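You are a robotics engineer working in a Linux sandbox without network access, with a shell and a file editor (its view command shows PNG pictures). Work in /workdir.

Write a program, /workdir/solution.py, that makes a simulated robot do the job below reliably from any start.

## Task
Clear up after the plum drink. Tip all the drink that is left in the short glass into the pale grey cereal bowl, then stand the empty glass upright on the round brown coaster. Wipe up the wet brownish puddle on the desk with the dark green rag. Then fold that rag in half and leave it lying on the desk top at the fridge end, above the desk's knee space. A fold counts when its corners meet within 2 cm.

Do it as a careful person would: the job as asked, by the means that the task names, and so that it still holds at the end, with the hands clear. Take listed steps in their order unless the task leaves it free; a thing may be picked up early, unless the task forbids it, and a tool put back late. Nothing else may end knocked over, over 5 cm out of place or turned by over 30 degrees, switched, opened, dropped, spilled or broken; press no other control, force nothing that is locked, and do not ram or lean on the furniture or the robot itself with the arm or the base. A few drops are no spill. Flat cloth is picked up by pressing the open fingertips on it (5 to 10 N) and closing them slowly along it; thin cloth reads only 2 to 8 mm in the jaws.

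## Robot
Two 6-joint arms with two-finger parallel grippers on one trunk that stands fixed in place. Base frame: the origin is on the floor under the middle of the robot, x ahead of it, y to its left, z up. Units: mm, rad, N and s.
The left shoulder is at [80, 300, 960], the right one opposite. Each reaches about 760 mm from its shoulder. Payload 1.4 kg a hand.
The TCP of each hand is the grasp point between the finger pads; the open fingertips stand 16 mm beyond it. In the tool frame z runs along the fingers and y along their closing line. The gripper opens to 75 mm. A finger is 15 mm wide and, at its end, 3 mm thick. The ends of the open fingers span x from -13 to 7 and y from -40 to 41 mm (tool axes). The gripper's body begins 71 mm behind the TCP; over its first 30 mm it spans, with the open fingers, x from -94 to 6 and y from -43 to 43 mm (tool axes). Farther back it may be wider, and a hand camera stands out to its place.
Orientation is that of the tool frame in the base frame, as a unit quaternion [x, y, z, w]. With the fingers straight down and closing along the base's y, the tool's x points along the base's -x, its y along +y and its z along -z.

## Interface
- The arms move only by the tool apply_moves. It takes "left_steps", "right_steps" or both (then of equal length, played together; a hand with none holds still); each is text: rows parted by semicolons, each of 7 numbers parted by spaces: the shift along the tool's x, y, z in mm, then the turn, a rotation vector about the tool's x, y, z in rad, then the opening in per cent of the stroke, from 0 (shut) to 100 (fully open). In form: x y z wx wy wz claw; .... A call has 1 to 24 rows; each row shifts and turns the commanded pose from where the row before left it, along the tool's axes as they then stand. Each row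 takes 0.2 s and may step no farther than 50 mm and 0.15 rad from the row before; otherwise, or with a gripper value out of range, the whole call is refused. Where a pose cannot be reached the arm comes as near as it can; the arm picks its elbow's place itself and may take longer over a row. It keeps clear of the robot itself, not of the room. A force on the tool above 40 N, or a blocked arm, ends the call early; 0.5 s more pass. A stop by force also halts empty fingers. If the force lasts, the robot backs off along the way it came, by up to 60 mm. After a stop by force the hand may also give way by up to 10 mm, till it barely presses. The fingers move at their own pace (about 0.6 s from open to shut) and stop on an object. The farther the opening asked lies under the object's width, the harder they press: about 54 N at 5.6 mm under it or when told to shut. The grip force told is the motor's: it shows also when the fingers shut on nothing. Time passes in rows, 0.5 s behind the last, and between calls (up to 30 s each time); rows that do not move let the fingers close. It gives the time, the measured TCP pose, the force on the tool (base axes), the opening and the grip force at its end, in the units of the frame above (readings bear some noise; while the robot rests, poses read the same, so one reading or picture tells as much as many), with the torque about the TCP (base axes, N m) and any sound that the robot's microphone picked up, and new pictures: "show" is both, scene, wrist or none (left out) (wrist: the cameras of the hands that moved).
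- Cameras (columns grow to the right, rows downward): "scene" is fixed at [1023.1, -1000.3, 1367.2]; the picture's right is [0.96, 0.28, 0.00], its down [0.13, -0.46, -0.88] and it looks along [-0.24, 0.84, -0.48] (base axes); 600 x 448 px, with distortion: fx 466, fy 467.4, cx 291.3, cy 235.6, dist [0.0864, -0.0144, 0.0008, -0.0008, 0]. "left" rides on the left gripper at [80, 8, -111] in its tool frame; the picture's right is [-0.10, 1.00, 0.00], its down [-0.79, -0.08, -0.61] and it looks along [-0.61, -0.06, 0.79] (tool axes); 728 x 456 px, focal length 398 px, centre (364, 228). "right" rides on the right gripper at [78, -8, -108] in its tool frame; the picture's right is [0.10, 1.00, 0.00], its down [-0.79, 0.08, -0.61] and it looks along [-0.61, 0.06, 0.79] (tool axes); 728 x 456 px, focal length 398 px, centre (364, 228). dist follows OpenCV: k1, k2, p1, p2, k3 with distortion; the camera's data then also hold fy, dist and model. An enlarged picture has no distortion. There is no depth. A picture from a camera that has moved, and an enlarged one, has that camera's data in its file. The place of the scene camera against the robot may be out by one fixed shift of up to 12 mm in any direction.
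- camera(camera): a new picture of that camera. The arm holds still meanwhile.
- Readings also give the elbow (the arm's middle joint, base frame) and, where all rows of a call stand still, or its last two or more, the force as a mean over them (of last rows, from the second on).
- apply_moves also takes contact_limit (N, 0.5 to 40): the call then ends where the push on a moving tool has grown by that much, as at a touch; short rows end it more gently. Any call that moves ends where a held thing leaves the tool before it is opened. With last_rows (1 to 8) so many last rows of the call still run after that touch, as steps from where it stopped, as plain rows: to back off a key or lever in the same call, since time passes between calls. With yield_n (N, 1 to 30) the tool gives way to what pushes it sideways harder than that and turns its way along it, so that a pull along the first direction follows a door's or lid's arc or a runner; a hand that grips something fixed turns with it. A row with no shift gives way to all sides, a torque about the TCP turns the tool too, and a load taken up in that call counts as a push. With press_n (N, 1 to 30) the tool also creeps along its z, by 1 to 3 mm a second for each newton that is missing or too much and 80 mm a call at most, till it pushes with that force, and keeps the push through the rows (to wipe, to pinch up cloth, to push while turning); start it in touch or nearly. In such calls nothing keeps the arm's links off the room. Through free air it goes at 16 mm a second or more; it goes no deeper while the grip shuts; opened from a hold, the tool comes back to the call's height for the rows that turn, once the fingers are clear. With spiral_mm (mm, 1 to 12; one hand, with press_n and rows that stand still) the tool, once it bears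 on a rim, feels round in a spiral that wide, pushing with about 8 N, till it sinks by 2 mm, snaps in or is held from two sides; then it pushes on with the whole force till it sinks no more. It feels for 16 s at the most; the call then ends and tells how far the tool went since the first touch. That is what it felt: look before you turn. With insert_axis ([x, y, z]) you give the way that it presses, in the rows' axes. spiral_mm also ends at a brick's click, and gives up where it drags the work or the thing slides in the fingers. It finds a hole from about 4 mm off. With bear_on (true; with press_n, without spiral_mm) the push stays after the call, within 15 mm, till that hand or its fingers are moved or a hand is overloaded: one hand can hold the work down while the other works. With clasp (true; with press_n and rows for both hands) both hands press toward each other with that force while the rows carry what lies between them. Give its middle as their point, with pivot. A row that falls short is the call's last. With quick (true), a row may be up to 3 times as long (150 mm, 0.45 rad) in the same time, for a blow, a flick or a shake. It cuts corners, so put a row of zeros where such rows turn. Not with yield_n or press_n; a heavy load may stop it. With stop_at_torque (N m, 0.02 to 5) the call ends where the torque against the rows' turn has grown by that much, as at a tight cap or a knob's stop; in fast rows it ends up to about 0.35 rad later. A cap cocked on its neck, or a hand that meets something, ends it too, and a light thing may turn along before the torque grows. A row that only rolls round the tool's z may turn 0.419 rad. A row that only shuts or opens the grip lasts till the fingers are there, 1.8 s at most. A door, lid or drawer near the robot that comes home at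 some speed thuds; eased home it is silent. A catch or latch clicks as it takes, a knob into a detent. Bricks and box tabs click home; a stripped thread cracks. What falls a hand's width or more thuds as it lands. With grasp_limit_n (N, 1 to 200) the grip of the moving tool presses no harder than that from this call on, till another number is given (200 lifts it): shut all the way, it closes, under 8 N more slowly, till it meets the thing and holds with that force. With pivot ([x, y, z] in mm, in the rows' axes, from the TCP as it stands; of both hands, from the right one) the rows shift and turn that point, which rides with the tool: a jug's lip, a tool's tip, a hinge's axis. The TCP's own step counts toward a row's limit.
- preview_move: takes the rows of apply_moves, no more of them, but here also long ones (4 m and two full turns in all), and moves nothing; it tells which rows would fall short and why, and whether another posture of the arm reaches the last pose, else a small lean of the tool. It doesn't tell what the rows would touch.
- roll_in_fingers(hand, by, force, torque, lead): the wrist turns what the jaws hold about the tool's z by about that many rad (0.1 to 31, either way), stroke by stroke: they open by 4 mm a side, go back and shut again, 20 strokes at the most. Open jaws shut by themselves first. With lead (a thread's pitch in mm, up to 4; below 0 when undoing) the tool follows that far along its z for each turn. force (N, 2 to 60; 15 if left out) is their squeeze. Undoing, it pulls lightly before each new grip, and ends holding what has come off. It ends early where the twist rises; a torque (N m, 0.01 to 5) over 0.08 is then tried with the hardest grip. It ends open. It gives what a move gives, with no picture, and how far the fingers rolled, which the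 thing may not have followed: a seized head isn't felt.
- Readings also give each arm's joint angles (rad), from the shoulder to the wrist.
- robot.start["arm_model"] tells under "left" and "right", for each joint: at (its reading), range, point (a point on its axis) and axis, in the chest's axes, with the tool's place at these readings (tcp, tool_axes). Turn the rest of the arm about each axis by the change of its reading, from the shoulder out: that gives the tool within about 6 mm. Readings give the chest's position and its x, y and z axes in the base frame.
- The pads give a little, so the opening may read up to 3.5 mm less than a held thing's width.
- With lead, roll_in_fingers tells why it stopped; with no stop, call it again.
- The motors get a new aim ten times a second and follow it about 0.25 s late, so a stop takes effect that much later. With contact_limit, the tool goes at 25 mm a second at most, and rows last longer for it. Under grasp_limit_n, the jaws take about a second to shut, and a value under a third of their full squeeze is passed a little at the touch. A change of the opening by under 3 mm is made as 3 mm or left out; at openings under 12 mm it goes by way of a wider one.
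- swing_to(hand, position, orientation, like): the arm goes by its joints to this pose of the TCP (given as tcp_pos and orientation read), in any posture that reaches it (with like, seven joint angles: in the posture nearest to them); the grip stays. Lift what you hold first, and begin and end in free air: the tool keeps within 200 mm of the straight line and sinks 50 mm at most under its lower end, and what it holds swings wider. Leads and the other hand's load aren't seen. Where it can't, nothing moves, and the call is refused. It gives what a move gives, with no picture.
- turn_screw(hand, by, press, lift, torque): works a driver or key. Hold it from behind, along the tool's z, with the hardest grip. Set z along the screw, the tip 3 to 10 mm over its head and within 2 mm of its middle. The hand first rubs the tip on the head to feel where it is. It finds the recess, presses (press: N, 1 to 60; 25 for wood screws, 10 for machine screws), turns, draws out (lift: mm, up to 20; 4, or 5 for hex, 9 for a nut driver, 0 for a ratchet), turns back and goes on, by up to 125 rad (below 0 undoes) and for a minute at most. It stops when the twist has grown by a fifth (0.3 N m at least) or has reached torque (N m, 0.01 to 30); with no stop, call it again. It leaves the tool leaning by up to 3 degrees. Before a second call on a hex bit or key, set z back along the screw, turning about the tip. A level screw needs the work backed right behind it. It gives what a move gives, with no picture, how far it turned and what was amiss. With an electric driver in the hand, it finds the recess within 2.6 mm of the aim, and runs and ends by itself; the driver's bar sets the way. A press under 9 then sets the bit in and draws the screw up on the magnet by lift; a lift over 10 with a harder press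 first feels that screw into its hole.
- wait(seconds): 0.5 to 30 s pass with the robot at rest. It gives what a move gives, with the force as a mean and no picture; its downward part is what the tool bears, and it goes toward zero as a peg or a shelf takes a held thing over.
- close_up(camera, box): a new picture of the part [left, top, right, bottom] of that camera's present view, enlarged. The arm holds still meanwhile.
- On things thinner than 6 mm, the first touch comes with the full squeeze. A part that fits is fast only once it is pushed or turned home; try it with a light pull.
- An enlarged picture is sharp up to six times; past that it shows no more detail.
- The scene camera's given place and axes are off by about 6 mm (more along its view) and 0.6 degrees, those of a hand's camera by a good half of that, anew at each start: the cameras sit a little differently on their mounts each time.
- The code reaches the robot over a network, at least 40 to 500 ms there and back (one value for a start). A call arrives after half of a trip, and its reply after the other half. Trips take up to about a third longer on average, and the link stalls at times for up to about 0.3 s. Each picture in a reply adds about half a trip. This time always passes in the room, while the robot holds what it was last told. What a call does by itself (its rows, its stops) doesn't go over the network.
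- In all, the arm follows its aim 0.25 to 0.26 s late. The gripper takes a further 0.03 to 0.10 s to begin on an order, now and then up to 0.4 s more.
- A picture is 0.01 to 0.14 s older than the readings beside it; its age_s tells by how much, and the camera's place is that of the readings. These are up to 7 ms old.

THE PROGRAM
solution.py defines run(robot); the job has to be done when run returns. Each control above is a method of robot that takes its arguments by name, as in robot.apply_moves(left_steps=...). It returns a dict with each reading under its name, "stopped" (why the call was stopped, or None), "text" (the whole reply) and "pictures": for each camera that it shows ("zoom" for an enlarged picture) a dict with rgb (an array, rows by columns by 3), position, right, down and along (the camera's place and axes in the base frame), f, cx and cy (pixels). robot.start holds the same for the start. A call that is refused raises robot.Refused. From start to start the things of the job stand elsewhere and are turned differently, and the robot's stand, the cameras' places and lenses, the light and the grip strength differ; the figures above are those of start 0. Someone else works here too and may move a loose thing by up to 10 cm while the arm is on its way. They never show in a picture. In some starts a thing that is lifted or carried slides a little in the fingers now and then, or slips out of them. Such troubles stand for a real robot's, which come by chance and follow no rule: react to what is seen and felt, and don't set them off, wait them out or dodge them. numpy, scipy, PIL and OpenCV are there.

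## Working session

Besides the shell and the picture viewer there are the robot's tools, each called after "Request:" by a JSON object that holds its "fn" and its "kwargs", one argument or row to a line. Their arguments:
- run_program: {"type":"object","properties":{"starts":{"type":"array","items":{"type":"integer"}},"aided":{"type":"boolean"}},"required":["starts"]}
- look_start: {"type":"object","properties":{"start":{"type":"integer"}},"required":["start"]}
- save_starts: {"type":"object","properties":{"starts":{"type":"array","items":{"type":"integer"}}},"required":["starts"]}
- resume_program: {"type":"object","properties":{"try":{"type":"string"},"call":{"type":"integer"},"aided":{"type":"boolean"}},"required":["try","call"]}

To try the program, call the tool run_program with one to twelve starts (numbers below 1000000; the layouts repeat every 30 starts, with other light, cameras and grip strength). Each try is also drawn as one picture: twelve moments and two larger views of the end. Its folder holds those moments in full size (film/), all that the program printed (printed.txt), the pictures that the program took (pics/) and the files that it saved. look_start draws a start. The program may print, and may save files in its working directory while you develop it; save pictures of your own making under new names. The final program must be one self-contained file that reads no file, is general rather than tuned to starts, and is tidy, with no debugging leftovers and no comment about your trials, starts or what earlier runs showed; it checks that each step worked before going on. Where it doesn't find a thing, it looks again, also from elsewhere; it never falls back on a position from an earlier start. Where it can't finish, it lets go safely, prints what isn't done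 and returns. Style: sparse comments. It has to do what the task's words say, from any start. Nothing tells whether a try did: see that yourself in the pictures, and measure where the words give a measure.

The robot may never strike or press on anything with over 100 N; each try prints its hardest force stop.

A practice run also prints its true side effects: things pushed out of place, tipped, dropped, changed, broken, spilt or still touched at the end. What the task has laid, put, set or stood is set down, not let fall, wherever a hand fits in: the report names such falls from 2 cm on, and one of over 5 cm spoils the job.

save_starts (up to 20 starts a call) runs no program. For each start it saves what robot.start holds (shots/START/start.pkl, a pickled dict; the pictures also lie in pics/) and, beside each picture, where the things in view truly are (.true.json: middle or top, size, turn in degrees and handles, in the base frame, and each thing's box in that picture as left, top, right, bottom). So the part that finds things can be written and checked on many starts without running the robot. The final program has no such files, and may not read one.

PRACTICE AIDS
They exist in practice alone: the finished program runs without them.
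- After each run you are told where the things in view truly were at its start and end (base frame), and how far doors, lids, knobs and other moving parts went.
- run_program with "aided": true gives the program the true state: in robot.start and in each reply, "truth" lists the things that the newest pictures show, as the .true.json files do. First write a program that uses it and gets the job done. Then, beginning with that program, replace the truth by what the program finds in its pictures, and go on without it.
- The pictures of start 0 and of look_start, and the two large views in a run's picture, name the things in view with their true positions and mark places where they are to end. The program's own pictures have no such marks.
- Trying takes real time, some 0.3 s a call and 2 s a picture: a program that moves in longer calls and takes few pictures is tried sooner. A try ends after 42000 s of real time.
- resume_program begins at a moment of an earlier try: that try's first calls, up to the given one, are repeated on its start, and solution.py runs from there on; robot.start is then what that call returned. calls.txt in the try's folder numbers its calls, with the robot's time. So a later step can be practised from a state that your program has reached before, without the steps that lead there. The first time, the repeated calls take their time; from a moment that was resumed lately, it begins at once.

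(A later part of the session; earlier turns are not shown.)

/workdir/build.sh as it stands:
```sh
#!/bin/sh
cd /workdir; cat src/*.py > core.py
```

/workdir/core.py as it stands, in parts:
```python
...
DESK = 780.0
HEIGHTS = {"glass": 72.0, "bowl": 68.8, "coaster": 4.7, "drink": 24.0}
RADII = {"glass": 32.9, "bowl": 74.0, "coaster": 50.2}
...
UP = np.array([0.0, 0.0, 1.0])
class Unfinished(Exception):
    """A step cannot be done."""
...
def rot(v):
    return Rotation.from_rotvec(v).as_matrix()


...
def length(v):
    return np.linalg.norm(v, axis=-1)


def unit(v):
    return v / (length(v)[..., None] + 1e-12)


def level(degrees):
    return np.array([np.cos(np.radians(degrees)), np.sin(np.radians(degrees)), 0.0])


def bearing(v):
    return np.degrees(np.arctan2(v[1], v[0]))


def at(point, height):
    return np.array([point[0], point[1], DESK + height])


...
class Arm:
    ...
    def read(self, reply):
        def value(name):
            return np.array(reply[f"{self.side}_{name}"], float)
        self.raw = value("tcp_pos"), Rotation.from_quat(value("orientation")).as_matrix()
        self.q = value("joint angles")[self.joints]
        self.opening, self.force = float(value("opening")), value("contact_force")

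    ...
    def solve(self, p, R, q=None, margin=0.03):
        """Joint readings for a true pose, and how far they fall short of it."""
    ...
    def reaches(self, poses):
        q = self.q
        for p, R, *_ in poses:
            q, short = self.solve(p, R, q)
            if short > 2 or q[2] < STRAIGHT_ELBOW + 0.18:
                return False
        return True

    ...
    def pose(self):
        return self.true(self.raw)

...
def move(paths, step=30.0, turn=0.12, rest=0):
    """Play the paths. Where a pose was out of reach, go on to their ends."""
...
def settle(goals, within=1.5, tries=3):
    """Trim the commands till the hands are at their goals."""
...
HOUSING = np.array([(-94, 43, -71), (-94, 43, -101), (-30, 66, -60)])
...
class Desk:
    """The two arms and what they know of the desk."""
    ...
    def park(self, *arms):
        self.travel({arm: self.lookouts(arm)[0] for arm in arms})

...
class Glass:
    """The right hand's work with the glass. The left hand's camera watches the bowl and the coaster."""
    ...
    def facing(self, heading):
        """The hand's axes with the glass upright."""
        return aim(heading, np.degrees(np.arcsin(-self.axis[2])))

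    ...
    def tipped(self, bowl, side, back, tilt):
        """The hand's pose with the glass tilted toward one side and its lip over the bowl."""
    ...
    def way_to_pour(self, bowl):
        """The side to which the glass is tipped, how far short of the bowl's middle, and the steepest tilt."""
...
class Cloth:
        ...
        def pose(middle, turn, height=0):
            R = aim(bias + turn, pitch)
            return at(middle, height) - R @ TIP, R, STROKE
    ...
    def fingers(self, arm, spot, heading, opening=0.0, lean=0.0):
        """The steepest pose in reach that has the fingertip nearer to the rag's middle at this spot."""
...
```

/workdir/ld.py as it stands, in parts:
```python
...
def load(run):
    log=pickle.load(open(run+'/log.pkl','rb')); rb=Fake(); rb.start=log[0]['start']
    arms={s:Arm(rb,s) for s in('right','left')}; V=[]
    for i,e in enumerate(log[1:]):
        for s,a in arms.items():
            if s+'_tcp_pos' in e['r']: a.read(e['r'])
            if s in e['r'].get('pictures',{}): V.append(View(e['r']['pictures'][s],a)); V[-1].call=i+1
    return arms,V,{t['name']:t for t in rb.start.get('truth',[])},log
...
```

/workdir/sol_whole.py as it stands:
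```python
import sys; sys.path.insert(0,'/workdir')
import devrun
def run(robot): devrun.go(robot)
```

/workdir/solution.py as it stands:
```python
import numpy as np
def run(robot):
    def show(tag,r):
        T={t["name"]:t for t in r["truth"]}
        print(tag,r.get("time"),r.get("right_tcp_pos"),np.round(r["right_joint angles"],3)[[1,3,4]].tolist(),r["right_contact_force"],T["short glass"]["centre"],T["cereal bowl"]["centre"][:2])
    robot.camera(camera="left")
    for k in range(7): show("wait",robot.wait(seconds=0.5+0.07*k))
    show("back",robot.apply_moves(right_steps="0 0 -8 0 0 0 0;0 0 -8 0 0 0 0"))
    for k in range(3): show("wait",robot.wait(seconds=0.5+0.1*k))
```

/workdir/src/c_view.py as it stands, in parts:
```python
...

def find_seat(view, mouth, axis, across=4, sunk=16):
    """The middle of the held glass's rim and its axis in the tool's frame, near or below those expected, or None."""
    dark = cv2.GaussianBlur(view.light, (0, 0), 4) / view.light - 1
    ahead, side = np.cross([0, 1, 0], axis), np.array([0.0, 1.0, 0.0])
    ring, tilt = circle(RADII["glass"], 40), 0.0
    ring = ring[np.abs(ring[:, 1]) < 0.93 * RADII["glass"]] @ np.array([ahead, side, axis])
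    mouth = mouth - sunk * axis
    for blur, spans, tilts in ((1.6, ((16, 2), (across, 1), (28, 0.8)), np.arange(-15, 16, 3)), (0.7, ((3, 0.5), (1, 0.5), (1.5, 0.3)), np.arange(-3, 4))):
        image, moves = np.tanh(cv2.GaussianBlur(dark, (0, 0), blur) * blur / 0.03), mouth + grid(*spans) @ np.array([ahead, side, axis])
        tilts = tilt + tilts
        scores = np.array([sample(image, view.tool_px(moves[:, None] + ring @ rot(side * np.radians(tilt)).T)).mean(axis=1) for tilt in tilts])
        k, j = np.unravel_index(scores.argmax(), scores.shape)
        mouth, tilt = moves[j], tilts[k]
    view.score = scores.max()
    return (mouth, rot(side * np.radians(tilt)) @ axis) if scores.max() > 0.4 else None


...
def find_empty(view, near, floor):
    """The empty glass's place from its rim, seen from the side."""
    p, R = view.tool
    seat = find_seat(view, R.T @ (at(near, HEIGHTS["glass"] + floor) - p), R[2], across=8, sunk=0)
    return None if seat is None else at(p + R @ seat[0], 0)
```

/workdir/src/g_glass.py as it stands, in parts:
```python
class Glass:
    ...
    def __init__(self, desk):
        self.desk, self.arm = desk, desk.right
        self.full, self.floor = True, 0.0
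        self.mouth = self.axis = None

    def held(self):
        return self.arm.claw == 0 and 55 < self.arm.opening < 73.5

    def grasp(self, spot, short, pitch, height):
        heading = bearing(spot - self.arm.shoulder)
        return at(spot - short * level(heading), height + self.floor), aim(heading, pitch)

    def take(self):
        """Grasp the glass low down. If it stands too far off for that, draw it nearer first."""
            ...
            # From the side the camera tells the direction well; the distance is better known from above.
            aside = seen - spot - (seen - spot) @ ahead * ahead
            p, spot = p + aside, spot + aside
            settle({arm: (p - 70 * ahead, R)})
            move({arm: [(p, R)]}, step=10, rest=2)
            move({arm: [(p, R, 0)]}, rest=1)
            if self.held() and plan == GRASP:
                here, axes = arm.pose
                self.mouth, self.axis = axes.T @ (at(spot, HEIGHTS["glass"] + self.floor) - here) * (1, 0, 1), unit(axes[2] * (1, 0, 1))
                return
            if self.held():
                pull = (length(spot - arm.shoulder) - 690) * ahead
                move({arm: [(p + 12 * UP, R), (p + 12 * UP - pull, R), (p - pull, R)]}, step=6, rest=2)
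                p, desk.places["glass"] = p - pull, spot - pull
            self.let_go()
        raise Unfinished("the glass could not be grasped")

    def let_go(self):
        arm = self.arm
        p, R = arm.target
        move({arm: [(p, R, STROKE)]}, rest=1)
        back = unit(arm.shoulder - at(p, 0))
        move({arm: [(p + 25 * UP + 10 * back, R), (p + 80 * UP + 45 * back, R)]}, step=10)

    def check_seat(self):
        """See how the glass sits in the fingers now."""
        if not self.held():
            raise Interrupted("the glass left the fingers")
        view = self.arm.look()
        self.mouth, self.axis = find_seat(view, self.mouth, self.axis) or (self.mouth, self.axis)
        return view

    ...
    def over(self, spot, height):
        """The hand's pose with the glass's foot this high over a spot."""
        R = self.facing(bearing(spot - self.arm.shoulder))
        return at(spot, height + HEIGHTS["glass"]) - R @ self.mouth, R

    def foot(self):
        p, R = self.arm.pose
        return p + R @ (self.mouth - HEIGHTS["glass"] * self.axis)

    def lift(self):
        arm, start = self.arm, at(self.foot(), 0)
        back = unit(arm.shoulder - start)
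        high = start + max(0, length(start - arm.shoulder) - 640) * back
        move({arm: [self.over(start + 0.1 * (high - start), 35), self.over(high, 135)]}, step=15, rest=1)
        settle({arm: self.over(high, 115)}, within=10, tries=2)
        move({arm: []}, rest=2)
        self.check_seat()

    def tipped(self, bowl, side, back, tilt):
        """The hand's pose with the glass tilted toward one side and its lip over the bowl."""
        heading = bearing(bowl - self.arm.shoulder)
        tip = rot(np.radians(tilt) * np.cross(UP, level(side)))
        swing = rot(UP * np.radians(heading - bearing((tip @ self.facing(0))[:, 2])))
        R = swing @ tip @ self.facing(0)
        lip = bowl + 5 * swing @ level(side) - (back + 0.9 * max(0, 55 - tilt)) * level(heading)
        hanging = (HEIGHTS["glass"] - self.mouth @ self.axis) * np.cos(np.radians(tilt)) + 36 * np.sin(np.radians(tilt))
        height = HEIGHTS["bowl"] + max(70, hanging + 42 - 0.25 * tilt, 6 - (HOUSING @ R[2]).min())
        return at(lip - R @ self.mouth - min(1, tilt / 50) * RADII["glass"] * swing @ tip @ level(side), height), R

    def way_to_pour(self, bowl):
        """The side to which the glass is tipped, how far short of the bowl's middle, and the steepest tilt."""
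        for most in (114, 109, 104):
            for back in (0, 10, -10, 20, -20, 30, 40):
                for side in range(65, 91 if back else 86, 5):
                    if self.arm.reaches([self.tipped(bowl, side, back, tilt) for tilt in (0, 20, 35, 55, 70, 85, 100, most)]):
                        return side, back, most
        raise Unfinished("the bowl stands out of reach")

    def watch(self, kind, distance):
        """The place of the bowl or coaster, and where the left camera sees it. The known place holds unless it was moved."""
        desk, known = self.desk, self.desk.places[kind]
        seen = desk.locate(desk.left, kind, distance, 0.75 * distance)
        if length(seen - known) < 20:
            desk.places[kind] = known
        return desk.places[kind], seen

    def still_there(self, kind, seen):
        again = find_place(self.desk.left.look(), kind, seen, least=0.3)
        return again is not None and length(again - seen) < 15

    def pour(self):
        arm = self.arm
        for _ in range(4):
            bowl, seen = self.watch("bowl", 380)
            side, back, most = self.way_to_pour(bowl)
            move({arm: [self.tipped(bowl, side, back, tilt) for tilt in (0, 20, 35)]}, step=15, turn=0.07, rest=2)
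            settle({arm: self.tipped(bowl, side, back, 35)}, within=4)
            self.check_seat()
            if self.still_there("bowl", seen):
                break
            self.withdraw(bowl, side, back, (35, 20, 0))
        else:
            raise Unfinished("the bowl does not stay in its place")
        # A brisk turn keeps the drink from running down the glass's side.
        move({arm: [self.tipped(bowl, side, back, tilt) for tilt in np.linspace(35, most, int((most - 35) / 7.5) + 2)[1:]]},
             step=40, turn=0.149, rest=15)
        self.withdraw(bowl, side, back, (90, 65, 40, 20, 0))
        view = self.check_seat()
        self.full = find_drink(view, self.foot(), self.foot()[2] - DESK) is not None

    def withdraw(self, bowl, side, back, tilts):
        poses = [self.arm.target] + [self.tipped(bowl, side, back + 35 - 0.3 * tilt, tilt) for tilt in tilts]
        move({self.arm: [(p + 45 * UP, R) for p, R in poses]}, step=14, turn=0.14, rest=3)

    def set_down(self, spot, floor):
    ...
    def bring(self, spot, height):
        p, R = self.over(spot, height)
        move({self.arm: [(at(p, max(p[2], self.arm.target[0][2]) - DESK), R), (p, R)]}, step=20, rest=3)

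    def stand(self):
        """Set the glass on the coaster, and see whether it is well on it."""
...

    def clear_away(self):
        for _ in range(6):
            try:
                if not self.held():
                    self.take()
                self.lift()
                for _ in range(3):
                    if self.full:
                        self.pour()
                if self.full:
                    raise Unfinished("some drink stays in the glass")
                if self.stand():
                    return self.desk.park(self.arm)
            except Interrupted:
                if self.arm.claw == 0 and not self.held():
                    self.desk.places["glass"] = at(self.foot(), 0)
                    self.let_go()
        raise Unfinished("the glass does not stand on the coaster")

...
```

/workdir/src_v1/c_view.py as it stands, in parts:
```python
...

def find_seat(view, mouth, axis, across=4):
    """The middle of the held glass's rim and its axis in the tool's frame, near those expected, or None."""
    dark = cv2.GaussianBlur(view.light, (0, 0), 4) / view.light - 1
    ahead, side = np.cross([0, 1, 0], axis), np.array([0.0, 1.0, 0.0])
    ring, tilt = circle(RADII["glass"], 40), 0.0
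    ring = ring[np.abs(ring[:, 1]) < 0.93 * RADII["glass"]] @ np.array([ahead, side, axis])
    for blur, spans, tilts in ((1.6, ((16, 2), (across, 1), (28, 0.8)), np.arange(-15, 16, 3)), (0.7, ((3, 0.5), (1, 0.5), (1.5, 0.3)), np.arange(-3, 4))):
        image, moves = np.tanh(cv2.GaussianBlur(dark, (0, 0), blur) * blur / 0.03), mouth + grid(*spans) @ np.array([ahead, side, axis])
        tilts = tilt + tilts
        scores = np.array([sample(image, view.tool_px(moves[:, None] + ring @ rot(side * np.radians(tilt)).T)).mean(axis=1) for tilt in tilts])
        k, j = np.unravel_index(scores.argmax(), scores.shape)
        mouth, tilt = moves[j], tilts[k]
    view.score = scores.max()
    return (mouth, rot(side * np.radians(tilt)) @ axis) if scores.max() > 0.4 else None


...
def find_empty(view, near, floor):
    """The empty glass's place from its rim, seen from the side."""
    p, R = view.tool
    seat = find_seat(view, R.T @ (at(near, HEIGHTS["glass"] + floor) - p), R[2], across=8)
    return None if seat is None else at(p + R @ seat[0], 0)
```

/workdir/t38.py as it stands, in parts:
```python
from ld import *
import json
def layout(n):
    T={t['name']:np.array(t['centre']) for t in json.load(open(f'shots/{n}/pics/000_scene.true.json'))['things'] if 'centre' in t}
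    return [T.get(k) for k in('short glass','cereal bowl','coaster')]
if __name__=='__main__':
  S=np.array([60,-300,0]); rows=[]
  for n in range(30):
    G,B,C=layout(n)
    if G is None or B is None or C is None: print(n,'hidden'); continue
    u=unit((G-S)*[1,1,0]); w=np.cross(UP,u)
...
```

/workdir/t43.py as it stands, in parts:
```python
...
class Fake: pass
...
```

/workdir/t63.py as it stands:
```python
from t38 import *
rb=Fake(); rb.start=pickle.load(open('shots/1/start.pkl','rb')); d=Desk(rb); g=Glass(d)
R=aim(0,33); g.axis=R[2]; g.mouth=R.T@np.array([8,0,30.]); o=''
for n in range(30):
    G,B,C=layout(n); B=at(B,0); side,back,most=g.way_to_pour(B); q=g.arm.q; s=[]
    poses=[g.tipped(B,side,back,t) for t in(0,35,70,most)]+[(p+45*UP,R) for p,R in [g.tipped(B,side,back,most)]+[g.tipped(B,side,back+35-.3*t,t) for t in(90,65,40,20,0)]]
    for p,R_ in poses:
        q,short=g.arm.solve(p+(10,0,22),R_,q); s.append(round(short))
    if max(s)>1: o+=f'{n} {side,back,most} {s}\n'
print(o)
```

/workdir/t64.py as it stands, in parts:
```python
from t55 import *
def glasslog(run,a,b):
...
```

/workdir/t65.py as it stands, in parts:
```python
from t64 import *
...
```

```bash
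cd /workdir; cat > t67.py <<'E'
from t38 import *
np.set_printoptions(precision=2)
rb=Fake(); rb.start=pickle.load(open('shots/1/start.pkl','rb')); d=Desk(rb); g=Glass(d)
R=aim(0,33); g.axis=R[2]; g.mouth=R.T@np.array([8,0,30.]); out=[]
for n in range(30):
    G,B,C=layout(n); B=at(B,0); side,back,most=g.way_to_pour(B); s=[]
    for trim in ((0,0,0),(12,0,32)):
        q=g.arm.q; e=[]
        for t in (0,20,35,45,55,70,most):
            p,R_=g.tipped(B,side,back,t); q,short=g.arm.solve(p+trim,R_,q); e.append(q[2])
        s.append(np.array(e))
    out.append((int(length((B-d.right.shoulder)[:2])),n,(side,back,most),s[0],s[1]))
for o in sorted(out,key=lambda o:o[0]): print(*o)
E
python3 t67.py
```

```text
615 10 (80, 0, 114) [1.68 1.56 1.53 1.54 1.57 1.7  1.83] [1.54 1.41 1.38 1.4  1.44 1.6  1.79]
640 25 (80, 0, 114) [1.54 1.4  1.37 1.38 1.41 1.55 1.69] [1.39 1.23 1.2  1.22 1.26 1.44 1.64]
656 11 (80, 0, 114) [1.44 1.29 1.25 1.26 1.29 1.44 1.59] [1.28 1.1  1.06 1.08 1.13 1.33 1.55]
663 9 (80, 0, 114) [1.39 1.24 1.2  1.21 1.24 1.4  1.55] [1.23 1.04 1.   1.02 1.07 1.28 1.5 ]
677 5 (80, 0, 114) [1.29 1.12 1.08 1.08 1.12 1.29 1.46] [1.11 0.9  0.84 0.87 0.93 1.16 1.4 ]
681 7 (80, 0, 114) [1.27 1.09 1.04 1.05 1.09 1.27 1.44] [1.08 0.86 0.8  0.82 0.89 1.13 1.38]
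683 29 (80, 0, 114) [1.25 1.08 1.02 1.03 1.07 1.25 1.42] [1.07 0.84 0.78 0.8  0.87 1.12 1.37]
695 17 (80, 0, 114) [1.15 0.96 0.89 0.9  0.94 1.15 1.34] [0.95 0.66 0.57 0.6  0.7  1.   1.28]
699 21 (80, 0, 114) [1.12 0.92 0.85 0.86 0.9  1.12 1.31] [0.9  0.59 0.46 0.51 0.63 0.96 1.24]
700 19 (80, 0, 114) [1.11 0.9  0.83 0.84 0.89 1.1  1.3 ] [0.89 0.57 0.43 0.48 0.61 0.95 1.24]
701 28 (80, 0, 114) [1.1  0.88 0.81 0.82 0.87 1.09 1.29] [0.87 0.53 0.33 0.42 0.57 0.93 1.22]
704 4 (80, 0, 114) [1.08 0.86 0.78 0.79 0.84 1.07 1.27] [0.85 0.47 0.27 0.3  0.52 0.91 1.21]
706 15 (80, 0, 114) [1.06 0.83 0.75 0.76 0.81 1.05 1.26] [0.82 0.39 0.27 0.27 0.46 0.88 1.19]
708 18 (80, 0, 114) [1.04 0.81 0.72 0.73 0.78 1.03 1.24] [0.8  0.27 0.27 0.27 0.37 0.86 1.17]
711 12 (80, 0, 114) [1.01 0.76 0.67 0.68 0.74 1.   1.21] [0.75 0.27 0.27 0.27 0.27 0.81 1.14]
720 2 (80, 0, 114) [0.91 0.61 0.46 0.47 0.57 0.9  1.14] [0.6  0.27 0.27 0.27 0.61 0.68 1.06]
724 13 (85, 0, 114) [0.88 0.63 0.56 0.59 0.65 0.92 1.06] [0.52 0.27 0.27 0.55 0.27 0.72 0.98]
724 27 (85, 0, 114) [0.88 0.63 0.56 0.58 0.65 0.92 1.06] [0.51 0.27 0.27 0.27 0.27 0.72 0.98]
726 20 (85, 0, 114) [0.85 0.6  0.52 0.54 0.62 0.9  1.04] [0.46 0.27 0.27 0.27 0.27 0.69 0.96]
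726 24 (85, 0, 114) [0.85 0.58 0.49 0.52 0.6  0.89 1.04] [0.44 0.27 0.27 0.27 0.65 0.68 0.96]
727 1 (85, 0, 114) [0.84 0.57 0.48 0.51 0.59 0.88 1.03] [0.42 0.27 0.27 0.47 0.27 0.67 0.95]
730 0 (80, 10, 114) [0.91 0.6  0.44 0.46 0.56 0.89 1.13] [0.59 0.27 0.27 0.27 0.27 0.67 1.05]
732 14 (85, 10, 114) [0.9  0.67 0.61 0.63 0.69 0.95 1.08] [0.57 0.27 0.27 0.27 0.27 0.75 1.  ]
733 26 (85, 10, 114) [0.88 0.64 0.57 0.59 0.66 0.93 1.07] [0.53 0.27 0.27 0.54 0.27 0.73 0.99]
739 22 (90, 10, 114) [0.82 0.62 0.59 0.62 0.68 0.91 0.95] [0.34 0.38 0.27 0.27 0.28 0.73 0.87]
740 16 (90, 10, 114) [0.8  0.6  0.57 0.6  0.66 0.9  0.94] [0.27 0.27 0.27 0.63 0.27 0.71 0.86]
742 23 (90, 10, 114) [0.78 0.57 0.53 0.57 0.63 0.88 0.92] [0.27 0.27 0.27 0.27 0.36 0.67 0.83]
745 6 (85, 20, 114) [0.86 0.6  0.52 0.55 0.63 0.9  1.05] [0.48 0.27 0.27 0.27 0.27 0.7  0.97]
755 3 (90, 20, 114) [0.73 0.48 0.43 0.48 0.56 0.84 0.89] [0.27 0.27 0.27 0.27 0.27 0.62 0.8 ]
763 8 (90, 30, 114) [0.76 0.54 0.5  0.54 0.61 0.86 0.91] [0.27 0.27 0.28 0.6  0.27 0.66 0.82]
```

```bash
cd /workdir; cat > t68.py <<'E'
from t38 import *
np.set_printoptions(precision=2)
rb=Fake(); rb.start=pickle.load(open('shots/1/start.pkl','rb')); d=Desk(rb); g=Glass(d)
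R=aim(0,33); g.axis=R[2]; g.mouth=R.T@np.array([8,0,30.]); 
def tipped(self,bowl,side,back,tilt,k=0.8,T=75):
        heading = bearing(bowl - self.arm.shoulder)
        side=side+k*max(0,T-tilt)
        tip = rot(np.radians(tilt) * np.cross(UP, level(side)))
        swing = rot(UP * np.radians(heading - bearing((tip @ self.facing(0))[:, 2])))
        R = swing @ tip @ self.facing(0)
        lip = bowl + 5 * swing @ level(side) - (back + np.interp(tilt,(0,35,55),(75,18,0))) * level(heading)
        hanging = (HEIGHTS["glass"] - self.mouth @ self.axis) * np.cos(np.radians(tilt)) + 36 * np.sin(np.radians(tilt))
        height = HEIGHTS["bowl"] + max(70, hanging + 42 - 0.25 * tilt, 6 - (HOUSING @ R[2]).min())
        return at(lip - R @ self.mouth - min(1, tilt / 50) * RADII["glass"] * swing @ tip @ level(side), height), R
for n in (10,4,2,13,0,14,22,6,3,8):
    G,B,C=layout(n); B=at(B,0); side,back,most=g.way_to_pour(B); 
    for f in (Glass.tipped,tipped):
        q=g.arm.q; e=[]; pit=[]; az=[]
        for t in (0,20,35,45,55,70,most):
            p,R_=f(g,B,side,back,t); q,short=g.arm.solve(p+(12,0,32),R_,q); e.append(q[2]); pit.append(round(np.degrees(np.arcsin(-R_[2,2])))); az.append(round(bearing(R_@g.axis)-bearing(B-g.arm.shoulder)))
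        print(int(length((B-d.right.shoulder)[:2])),n,(side,back,most),np.array(e),pit,az[1:])
print(g.arm.limits, g.arm.points, g.arm.tcp)
E
python3 t68.py
```

```text
615 10 (80, 0, 114) [1.54 1.41 1.38 1.4  1.44 1.6  1.79] [33, 34, 32, 29, 26, 19, -5] [93, 103, 109, 114, 119, 124]
615 10 (80, 0, 114) [1.71 1.71 1.65 1.63 1.6  1.64 1.79] [33, 21, 15, 14, 14, 16, -5] [132, 126, 123, 121, 120, 124]
704 4 (80, 0, 114) [0.85 0.47 0.27 0.3  0.52 0.91 1.21] [33, 34, 32, 29, 26, 19, -5] [93, 103, 109, 114, 119, 124]
704 4 (80, 0, 114) [1.15 1.13 1.01 0.96 0.91 0.97 1.21] [33, 21, 15, 14, 14, 16, -5] [132, 126, 123, 121, 120, 124]
720 2 (80, 0, 114) [0.6  0.27 0.27 0.27 0.61 0.68 1.06] [33, 34, 32, 29, 26, 19, -5] [93, 103, 109, 114, 119, 124]
720 2 (80, 0, 114) [1.   0.97 0.82 0.75 0.68 0.77 1.06] [33, 21, 15, 14, 14, 16, -5] [132, 126, 123, 121, 120, 124]
724 13 (85, 0, 114) [0.52 0.27 0.27 0.55 0.27 0.72 0.98] [33, 32, 29, 26, 22, 15, -9] [98, 107, 112, 116, 120, 122]
724 13 (85, 0, 114) [0.96 0.96 0.81 0.76 0.69 0.79 0.98] [33, 19, 13, 11, 10, 12, -9] [136, 130, 126, 123, 121, 122]
730 0 (80, 10, 114) [0.59 0.27 0.27 0.27 0.27 0.67 1.05] [33, 34, 32, 29, 26, 19, -5] [93, 103, 109, 114, 119, 124]
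730 0 (80, 10, 114) [0.99 0.97 0.81 0.74 0.67 0.76 1.05] [33, 21, 15, 14, 14, 16, -5] [132, 126, 123, 121, 120, 124]
732 14 (85, 10, 114) [0.57 0.27 0.27 0.27 0.27 0.75 1.  ] [33, 32, 29, 26, 22, 15, -9] [98, 107, 112, 116, 120, 122]
732 14 (85, 10, 114) [0.98 0.98 0.84 0.79 0.72 0.82 1.  ] [33, 19, 13, 11, 10, 12, -9] [136, 130, 126, 123, 121, 122]
739 22 (90, 10, 114) [0.34 0.38 0.27 0.27 0.28 0.73 0.87] [33, 31, 26, 23, 18, 11, -13] [103, 110, 115, 118, 121, 121]
739 22 (90, 10, 114) [0.91 0.93 0.78 0.73 0.66 0.78 0.87] [33, 18, 11, 8, 7, 8, -13] [141, 134, 129, 126, 122, 121]
745 6 (85, 20, 114) [0.48 0.27 0.27 0.27 0.27 0.7  0.97] [33, 32, 29, 26, 22, 15, -9] [98, 107, 112, 116, 120, 122]
745 6 (85, 20, 114) [0.95 0.94 0.79 0.74 0.67 0.77 0.97] [33, 19, 13, 11, 10, 12, -9] [136, 130, 126, 123, 121, 122]
755 3 (90, 20, 114) [0.27 0.27 0.27 0.27 0.27 0.62 0.8 ] [33, 31, 26, 23, 18, 11, -13] [103, 110, 115, 118, 121, 121]
755 3 (90, 20, 114) [0.84 0.86 0.69 0.62 0.54 0.68 0.8 ] [33, 18, 11, 8, 7, 8, -13] [141, 134, 129, 126, 122, 121]
763 8 (90, 30, 114) [0.27 0.27 0.28 0.6  0.27 0.66 0.82] [33, 31, 26, 23, 18, 11, -13] [103, 110, 115, 118, 121, 121]
763 8 (90, 30, 114) [0.86 0.88 0.72 0.66 0.58 0.71 0.82] [33, 18, 11, 8, 7, 8, -13] [141, 134, 129, 126, 122, 121]
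[[-2.58 -1.54  0.24 -1.54  0.03 -2.06]
 [ 3.02  2.06  3.05  1.54  3.11  2.06]] [[  59.9 -299.9  919.1]
 [  79.9 -299.8  960. ]
 [ 199.  -299.3 1195.6]
 [ 441.  -298.3 1124.7]
 [ 480.6 -298.1 1050.8]
 [ 441.1 -298.5 1015.4]] [ 397.3 -299.6  884.4]
```

```bash
cd /workdir; python3 - <<'E'
import re
s=open('src/c_view.py').read()
s=s.replace('def find_seat(view, mouth, axis, across=4, sunk=16):','def find_seat(view, mouth, axis, across=4):')
s=s.replace('near or below those expected','near those expected')
s=s.replace('    mouth = mouth - sunk * axis\n','')
s=s.replace(', across=8, sunk=0)',', across=8)')
open('src/c_view.py','w').write(s)
E
./build.sh; python3 t65.py 026 024 023 | cut -c1-250
```

```text
026 18  | 38 s0.97 h24/22 a-2 o69.1 | 44 s0.86 h24/22 a-3 o68.9 | 49 s0.97 h24/20 a-3 o68.9 | 54 s0.92 h24/24 a-2 o68.9 | 58 s0.91 h24/25 a-2 o68.9
026 22  | 38 s0.91 h27/25 a-0 o67.6 | 44 s0.79 h24/24 a-2 o67.3 | 49 s0.97 h25/23 a1 o67.3 | 54 s0.97 h21/22 a1 o66.9 | 58 s0.96 h21/23 a1 o66.9
026 28  | 38 s0.92 h26/23 a-1 o67.5 | 46 s0.88 h23/23 a-2 o67.2 | 52 s0.96 h22/20 a1 o67.2 | 57 s0.91 h22/23 a-0 o67.2 | 61 s0.83 h21/23 a0 o67.2
026 30  | 60 s0.97 h27/24 a-2 o67.8 | 68 s0.84 h27/25 a-4 o67.8 | 74 s0.95 h26/23 a-2 o67.3 | 79 s0.94 h26/25 a0 o67.3 | 84 s0.96 h26/25 a-1 o67.3
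026 31  | 40 s0.96 h20/17 a-4 o68.8 | 45 s0.92 h21/18 a-2 o68.8 | 50 s0.98 h21/17 a-1 o68.8 | 55 s0.92 h21/20 a0 o68.8 | 60 s0.87 h21/20 a-1 o68.8
026 34  | 36 s0.98 h29/26 a-0 o69.1 | 41 s0.93 h28/27 a-3 o69.1 | 47 s0.99 h30/26 a-1 o69.1 | 52 s0.98 h29/30 a-1 o69.1 | 56 s0.97 h29/30 a-1 o69.1
026 35  | 39 s0.90 h15/11 a1 o66.9 | 45 s0.94 h14/11 a1 o66.9 | 50 s0.83 h8/6 a-6 o66.5 | 55 s0.85 h10/9 a-0 o66.5 | 59 s0.85 h10/8 a5 o66.5
026 39  | 39 s0.97 h25/24 a-1 o69.0 | 46 s0.93 h26/28 a0 o69.0 | 52 s0.96 h26/25 a1 o68.2 | 57 s0.98 h26/27 a-0 o68.2 | 61 s0.97 h26/27 a1 o68.2
026 54  | 35 s0.99 h32/28 a-1 o69.3 | 43 s0.88 h27/42 a6 o69.3 | 49 s0.98 h32/28 a-1 o69.1 | 54 s0.97 h32/31 a-3 o69.1 | 59 s0.93 h32/32 a-3 o69.1
026 56  | 47 s0.29 h30/-7 a-2 o66.0 | 52 s0.30 h30/-5 a5 o66.0 | 57 s0.28 h30/-15 a-2 o65.3
026 59  | 61 s0.95 h31/30 a1 o69.0 | 69 s0.80 h30/30 a-3 o69.0 | 74 s0.98 h30/28 a0 o69.0 | 79 s0.98 h30/31 a1 o69.0 | 83 s0.99 h31/31 a1 o69.0
026 68  | 51 s0.97 h34/30 a-3 o68.1 | 57 s0.97 h34/31 a-4 o68.1 | 62 s0.97 h34/31 a-2 o68.0 | 67 s0.92 h34/33 a-5 o68.0 | 71 s0.96 h34/33 a-5 o68.0
024 10  | 39 s0.98 h29/25 a1 o69.1 | 45 s0.90 h28/29 a-2 o69.1 | 50 s0.94 h27/26 a-1 o69.1 | 54 s0.96 h27/28 a-2 o69.1 | 58 s0.95 h28/28 a0 o69.1
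024 12  | 39 s0.95 h29/25 a-1 o68.3 | 47 s0.96 h30/28 a1 o68.3 | 52 s0.97 h30/25 a-1 o67.7 | 56 s0.99 h27/26 a-1 o67.7 | 60 s0.96 h27/27 a-2 o67.7
024 15  | 35 s0.90 h31/27 a6 o68.4 | 41 s0.82 h33/29 a8 o68.4 | 46 s0.95 h30/27 a1 o68.1 | 50 s0.96 h31/29 a5 o68.1 | 54 s0.99 h30/30 a0 o68.1
024 17  | 42 s0.99 h33/31 a-1 o69.1 | 48 s0.80 h32/34 a-6 o69.1 | 53 s0.98 h33/31 a-1 o69.1 | 57 s0.96 h33/33 a-1 o69.1 | 62 s0.97 h33/33 a-2 o69.1
024 18  | 40 s0.96 h21/19 a-1 o68.6 | 48 s0.93 h20/19 a-3 o68.6 | 53 s0.98 h21/18 a-1 o68.6 | 57 s0.98 h21/21 a-1 o68.6 | 61 s0.96 h21/21 a-2 o68.6 | 84 s0.91 h16/16 a-1 o68.4 | 88 s0.91 h17/17 a-2 o68.4 | 93 s0.91 h17/16 a-1 o68.4 | 117 s0.93 h19/19
024 19  | 38 s0.92 h20/16 a4 o68.4 | 44 s0.73 h21/20 a1 o68.4 | 49 s0.92 h20/16 a4 o68.4 | 54 s0.90 h20/19 a5 o68.4 | 58 s0.90 h20/19 a3 o68.4
024 t2  | 50 s0.94 h33/30 a-1 o67.7 | 57 s0.91 h26/26 a-1 o67.4 | 62 s0.99 h24/19 a-1 o67.1 | 66 s0.99 h23/23 a-2 o67.1 | 70 s0.99 h23/24 a-2 o67.1
024 22 
024 23  | 40 s0.87 h18/15 a0 o68.6 | 46 s0.95 h18/16 a0 o68.6 | 51 s0.87 h19/16 a2 o68.4 | 55 s0.87 h18/18 a0 o68.4 | 59 s0.73 h18/19 a-0 o68.4
024 27  | 88 s0.89 h20/18 a1 o68.4 | 96 s0.86 h20/17 a-1 o68.4 | 101 s0.92 h21/18 a0 o68.4 | 105 s0.88 h19/20 a-1 o67.6 | 110 s0.79 h20/20 a1 o67.6
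024 t7  | 35 s0.92 h33/30 a0 o67.9 | 42 s0.80 h32/32 a-5 o67.9 | 47 s0.97 h28/26 a-0 o67.3 | 51 s0.88 h22/23 a-4 o67.0 | 55 s0.91 h24/24 a-3 o67.0
023 11 
023 13 
023 14 
023 16 
023 20 
023 21 
023 t6 
023 t8 
```

```bash
cd /workdir; grep -h "find_empty" runs/02[0-6]*/notes.txt | cut -c1-150 | head -20; grep -l "STOP" runs/02[46]*/notes.txt | while read f; do echo $f; grep STOP $f | cut -c1-120; done
```

```text
[74 t126] find_empty rightview -> [ 531.  -254.4  780. ] score 0.73 true [ 535.8 -253.2  822. ]
[108 t171] find_empty rightview -> [ 526.  -256.7  780. ] score 0.79 true [ 532.8 -255.2  822. ]
[140 t215] find_empty rightview -> [ 526.3 -260.1  780. ] score 0.63 true [ 535.8 -258.2  822. ]
[173 t259] find_empty rightview -> [ 526.8 -259.4  780. ] score 0.75 true [ 533.8 -258.2  822. ]
[204 t302] find_empty rightview -> [ 530.3 -258.9  780. ] score 0.71 true [ 535.8 -258.2  822. ]
runs/026_start30/notes.txt
  STOP 43 stopped in row 12 (right hand): the held thing left the tool; the commanded pose is now the measured one
runs/026_start56/notes.txt
  STOP 58 stopped in row 9 (right hand): the held thing left the tool; the commanded pose is now the measured one
runs/026_start59/notes.txt
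  STOP 32 stopped in row 11 (right hand): the held thing left the tool; the commanded pose is now the measured one
  STOP 44 stopped in row 10 (right hand): the held thing left the tool; the commanded pose is now the measured one
```

```bash
cd /workdir; cp -r src src_v2; python3 - <<'E'
s=open('src/g_glass.py').read()
def rep(a,b):
    global s
    assert s.count(a)==1,a
    s=s.replace(a,b)
rep('''        self.mouth = self.axis = None
''','''        self.mouth = self.axis = self.width = None
''')
rep('''    def grasp(self, spot''','''    def secure(self):
        return self.mouth @ self.axis > 10

    def grasp(self, spot''')
rep('''                self.mouth, self.axis = axes.T @ (at(spot, HEIGHTS["glass"] + self.floor) - here) * (1, 0, 1), unit(axes[2] * (1, 0, 1))
                return
''','''                self.mouth = axes.T @ (at(spot, HEIGHTS["glass"] + self.floor) - here) * (1, 0, 1)
                self.axis, self.width = unit(axes[2] * (1, 0, 1)), arm.opening
                return
''')
rep('''                p, desk.places["glass"] = p - pull, spot - pull
''','''                desk.places["glass"] = spot - pull
''')
rep('''        """See how the glass sits in the fingers now."""''','''        """See how the glass sits in the fingers now. It narrows toward its rim, so they close if it slides far."""''')
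rep('''        self.mouth, self.axis = find_seat(view, self.mouth, self.axis) or (self.mouth, self.axis)
''','''        seat = find_seat(view, self.mouth, self.axis)
        if seat is None and self.arm.opening < self.width - 1:
            seat = find_seat(view, self.mouth - 30 * self.axis, self.axis)
        self.mouth, self.axis = seat or (self.mouth, self.axis)
''')
rep('''        arm, start = self.arm, at(self.foot(), 0)
        back = unit(arm.shoulder - start)
        high = start + max(0, length(start - arm.shoulder) - 640) * back
        move({arm: [self.over(start + 0.1 * (high - start), 35), self.over(high, 135)]}, step=15, rest=1)
''','''        arm, start, height = self.arm, at(self.foot(), 0), max(35, self.foot()[2] - DESK)
        high = start + max(0, length(start - arm.shoulder) - 640) * unit(arm.shoulder - start)
        move({arm: [self.over(start + 0.1 * (high - start), height), self.over(high, 135)]}, step=15, rest=1)
''')
a=s.index('    def tipped'); b=s.index('    def watch')
s=s[:a]+'''    def tipped(self, bowl, side, back, tilt):
        """The hand's pose with the glass tilted toward one side and its lip over the bowl."""
        heading, toward = bearing(bowl - self.arm.shoulder), level(side + 0.8 * max(0, 75 - tilt))
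        tip = rot(np.radians(tilt) * np.cross(UP, toward))
        swing = rot(UP * np.radians(heading - bearing((tip @ self.facing(0))[:, 2])))
        R = swing @ tip @ self.facing(0)
        lip = bowl + 5 * swing @ toward - (back + np.interp(tilt, (0, 35, 55), (70, 18, 0))) * level(heading)
        below = HEIGHTS["glass"] - self.mouth @ self.axis
        hanging = below * np.cos(np.radians(tilt)) + 36 * np.sin(np.radians(tilt))
        height = HEIGHTS["bowl"] + max(70, hanging + 42 - 0.25 * tilt, 6 - (HOUSING @ R[2]).min())
        return at(lip - R @ self.mouth - min(1, tilt / 50) * RADII["glass"] * swing @ tip @ toward, height), R

    def way_to_pour(self, bowl):
        """The side to which the glass is tipped, how far short of the bowl's middle, and the steepest tilt."""
        for most, spare in ((114, 45), (114, 30), (109, 15), (104, 0)):
            for back in (0, 10, -10, 20, -20, 30):
                for side in range(80, 91 if back else 86, 5):
                    poses = [self.tipped(bowl, side, back, tilt) for tilt in (0, 20, 35, 55, 70, 85, 100, most)]
                    if self.arm.reaches(poses) and self.arm.reaches([(p + spare * (UP + 0.4 * R[:, 2]), R) for p, R in poses[:5]]):
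                        return side, back, most
        raise Unfinished("the bowl stands out of reach")

'''+s[b:]
a=s.index('    def pour'); b=s.index('        # A brisk')
s=s[:a]+'''    def pour(self):
        """Tip the glass out over the bowl, unless a last check shows something amiss."""
        arm = self.arm
        bowl, seen = self.watch("bowl", 380)
        side, back, most = self.way_to_pour(bowl)
        approach = [self.tipped(bowl, side, back, tilt) for tilt in (0, 20, 35)]
        move({arm: approach}, step=15, turn=0.07, rest=2)
        settle({arm: approach[-1]}, within=4)
        self.check_seat()
        if not (length(arm.pose[0] - approach[-1][0]) < 18 and self.secure() and self.still_there("bowl", seen)):
            return self.withdraw(bowl, side, back, (35, 20, 0))
'''+s[b:]
a=s.index('    def clear_away')
s=s[:a]+'''    def put_back(self):
        self.bring(self.desk.places["glass"], 60)
        self.set_down(self.desk.places["glass"], self.floor)

    def clear_away(self):
        for _ in range(9):
            try:
                if not self.held():
                    self.take()
                self.lift()
                if self.full and not self.secure():
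                    self.put_back()
                elif self.full:
                    self.pour()
                if not self.full and self.stand():
                    return self.desk.park(self.arm)
            except Interrupted:
                if self.arm.claw == 0 and not self.held():
                    print("The glass slipped from the fingers." + " Some drink may be spilt." * self.full)
                    self.desk.places["glass"] = at(self.foot(), 0)
                    self.let_go()
        raise Unfinished("drink is left in the glass" if self.full else "the glass does not stand on the coaster")

    def give_up(self):
        if self.held():
            self.lift()
            self.put_back()
'''
open('src/g_glass.py','w').write(s)
s=open('src/c_view.py').read()
rep('if scores.max() > 0.4 else None','if scores.max() > 0.5 else None')
open('src/c_view.py','w').write(s)
E
./build.sh; python3 t67.py; python3 t63.py
```

```text
615 10 (80, 0, 114) [1.82 1.82 1.76 1.73 1.71 1.73 1.83] [1.68 1.7  1.65 1.63 1.6  1.64 1.79]
640 25 (80, 0, 114) [1.68 1.68 1.61 1.58 1.55 1.58 1.69] [1.54 1.56 1.5  1.47 1.44 1.48 1.64]
656 11 (80, 0, 114) [1.59 1.59 1.51 1.48 1.45 1.48 1.59] [1.44 1.46 1.39 1.36 1.33 1.37 1.55]
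663 9 (80, 0, 114) [1.55 1.55 1.47 1.44 1.4  1.43 1.55] [1.4  1.41 1.34 1.31 1.28 1.32 1.5 ]
677 5 (80, 0, 114) [1.47 1.46 1.37 1.34 1.3  1.33 1.46] [1.3  1.31 1.23 1.2  1.16 1.21 1.4 ]
681 7 (80, 0, 114) [1.44 1.43 1.35 1.31 1.27 1.31 1.44] [1.28 1.29 1.21 1.17 1.13 1.18 1.38]
683 29 (80, 0, 114) [1.43 1.42 1.33 1.3  1.25 1.29 1.42] [1.27 1.28 1.19 1.16 1.12 1.17 1.37]
695 17 (80, 0, 114) [1.35 1.33 1.24 1.2  1.15 1.19 1.34] [1.17 1.18 1.09 1.05 1.   1.06 1.28]
699 21 (80, 0, 114) [1.32 1.31 1.21 1.17 1.12 1.16 1.31] [1.14 1.15 1.05 1.01 0.96 1.02 1.24]
700 19 (80, 0, 114) [1.31 1.3  1.2  1.16 1.11 1.15 1.3 ] [1.13 1.14 1.04 1.   0.95 1.01 1.24]
701 28 (80, 0, 114) [1.3  1.29 1.19 1.14 1.09 1.14 1.29] [1.12 1.13 1.02 0.98 0.93 0.99 1.22]
704 4 (80, 0, 114) [1.29 1.27 1.17 1.12 1.07 1.12 1.27] [1.1  1.11 1.01 0.96 0.91 0.97 1.21]
706 15 (80, 0, 114) [1.27 1.26 1.15 1.1  1.05 1.1  1.26] [1.08 1.09 0.98 0.94 0.88 0.95 1.19]
708 18 (80, 0, 114) [1.25 1.24 1.13 1.09 1.03 1.08 1.24] [1.07 1.07 0.96 0.91 0.86 0.92 1.17]
711 12 (80, 0, 114) [1.23 1.21 1.1  1.05 1.   1.05 1.21] [1.03 1.04 0.92 0.87 0.81 0.88 1.14]
720 2 (80, 0, 114) [1.16 1.14 1.02 0.96 0.9  0.95 1.14] [0.95 0.95 0.82 0.75 0.68 0.77 1.06]
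724 13 (85, 0, 114) [1.13 1.13 1.01 0.96 0.9  0.96 1.06] [0.91 0.94 0.81 0.76 0.69 0.79 0.98]
724 27 (85, 0, 114) [1.13 1.12 1.01 0.96 0.9  0.96 1.06] [0.91 0.93 0.81 0.75 0.69 0.79 0.98]
726 20 (85, 0, 114) [1.11 1.11 0.99 0.94 0.88 0.94 1.04] [0.89 0.91 0.79 0.73 0.66 0.76 0.96]
726 24 (85, 0, 114) [1.1  1.1  0.98 0.93 0.87 0.93 1.04] [0.88 0.91 0.78 0.72 0.65 0.75 0.96]
727 1 (85, 0, 114) [1.1  1.1  0.98 0.92 0.86 0.93 1.03] [0.87 0.9  0.77 0.71 0.63 0.74 0.95]
730 0 (80, 10, 114) [1.15 1.13 1.01 0.96 0.9  0.95 1.13] [0.94 0.94 0.81 0.74 0.67 0.76 1.05]
732 14 (80, 10, 114) [1.14 1.12 1.   0.94 0.88 0.93 1.12] [0.93 0.93 0.79 0.72 0.64 0.74 1.04]
733 26 (85, 10, 114) [1.13 1.13 1.02 0.96 0.91 0.97 1.07] [0.91 0.94 0.82 0.76 0.7  0.8  0.99]
739 22 (90, 10, 114) [1.08 1.1  0.98 0.93 0.87 0.94 0.95] [0.85 0.91 0.78 0.73 0.66 0.78 0.87]
740 16 (90, 10, 114) [1.07 1.09 0.97 0.91 0.86 0.92 0.94] [0.84 0.89 0.77 0.71 0.65 0.76 0.86]
742 23 (80, 20, 114) [1.14 1.12 1.   0.94 0.88 0.93 1.12] [0.92 0.93 0.79 0.72 0.64 0.73 1.04]
745 6 (85, 20, 114) [1.11 1.11 1.   0.94 0.88 0.95 1.05] [0.89 0.92 0.79 0.74 0.67 0.77 0.97]
755 3 (85, 30, 114) [1.12 1.11 1.   0.95 0.89 0.95 1.05] [0.9  0.92 0.8  0.74 0.67 0.78 0.97]
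763 8 (85, 30, 114) [1.05 1.04 0.91 0.85 0.78 0.86 0.97] [0.8  0.83 0.67 0.59 0.49 0.64 0.88]
```

```bash
cd /workdir; cp sol_whole.py solution.py; python3 -c "import core, devrun; print('ok')"
```

```text
ok
```

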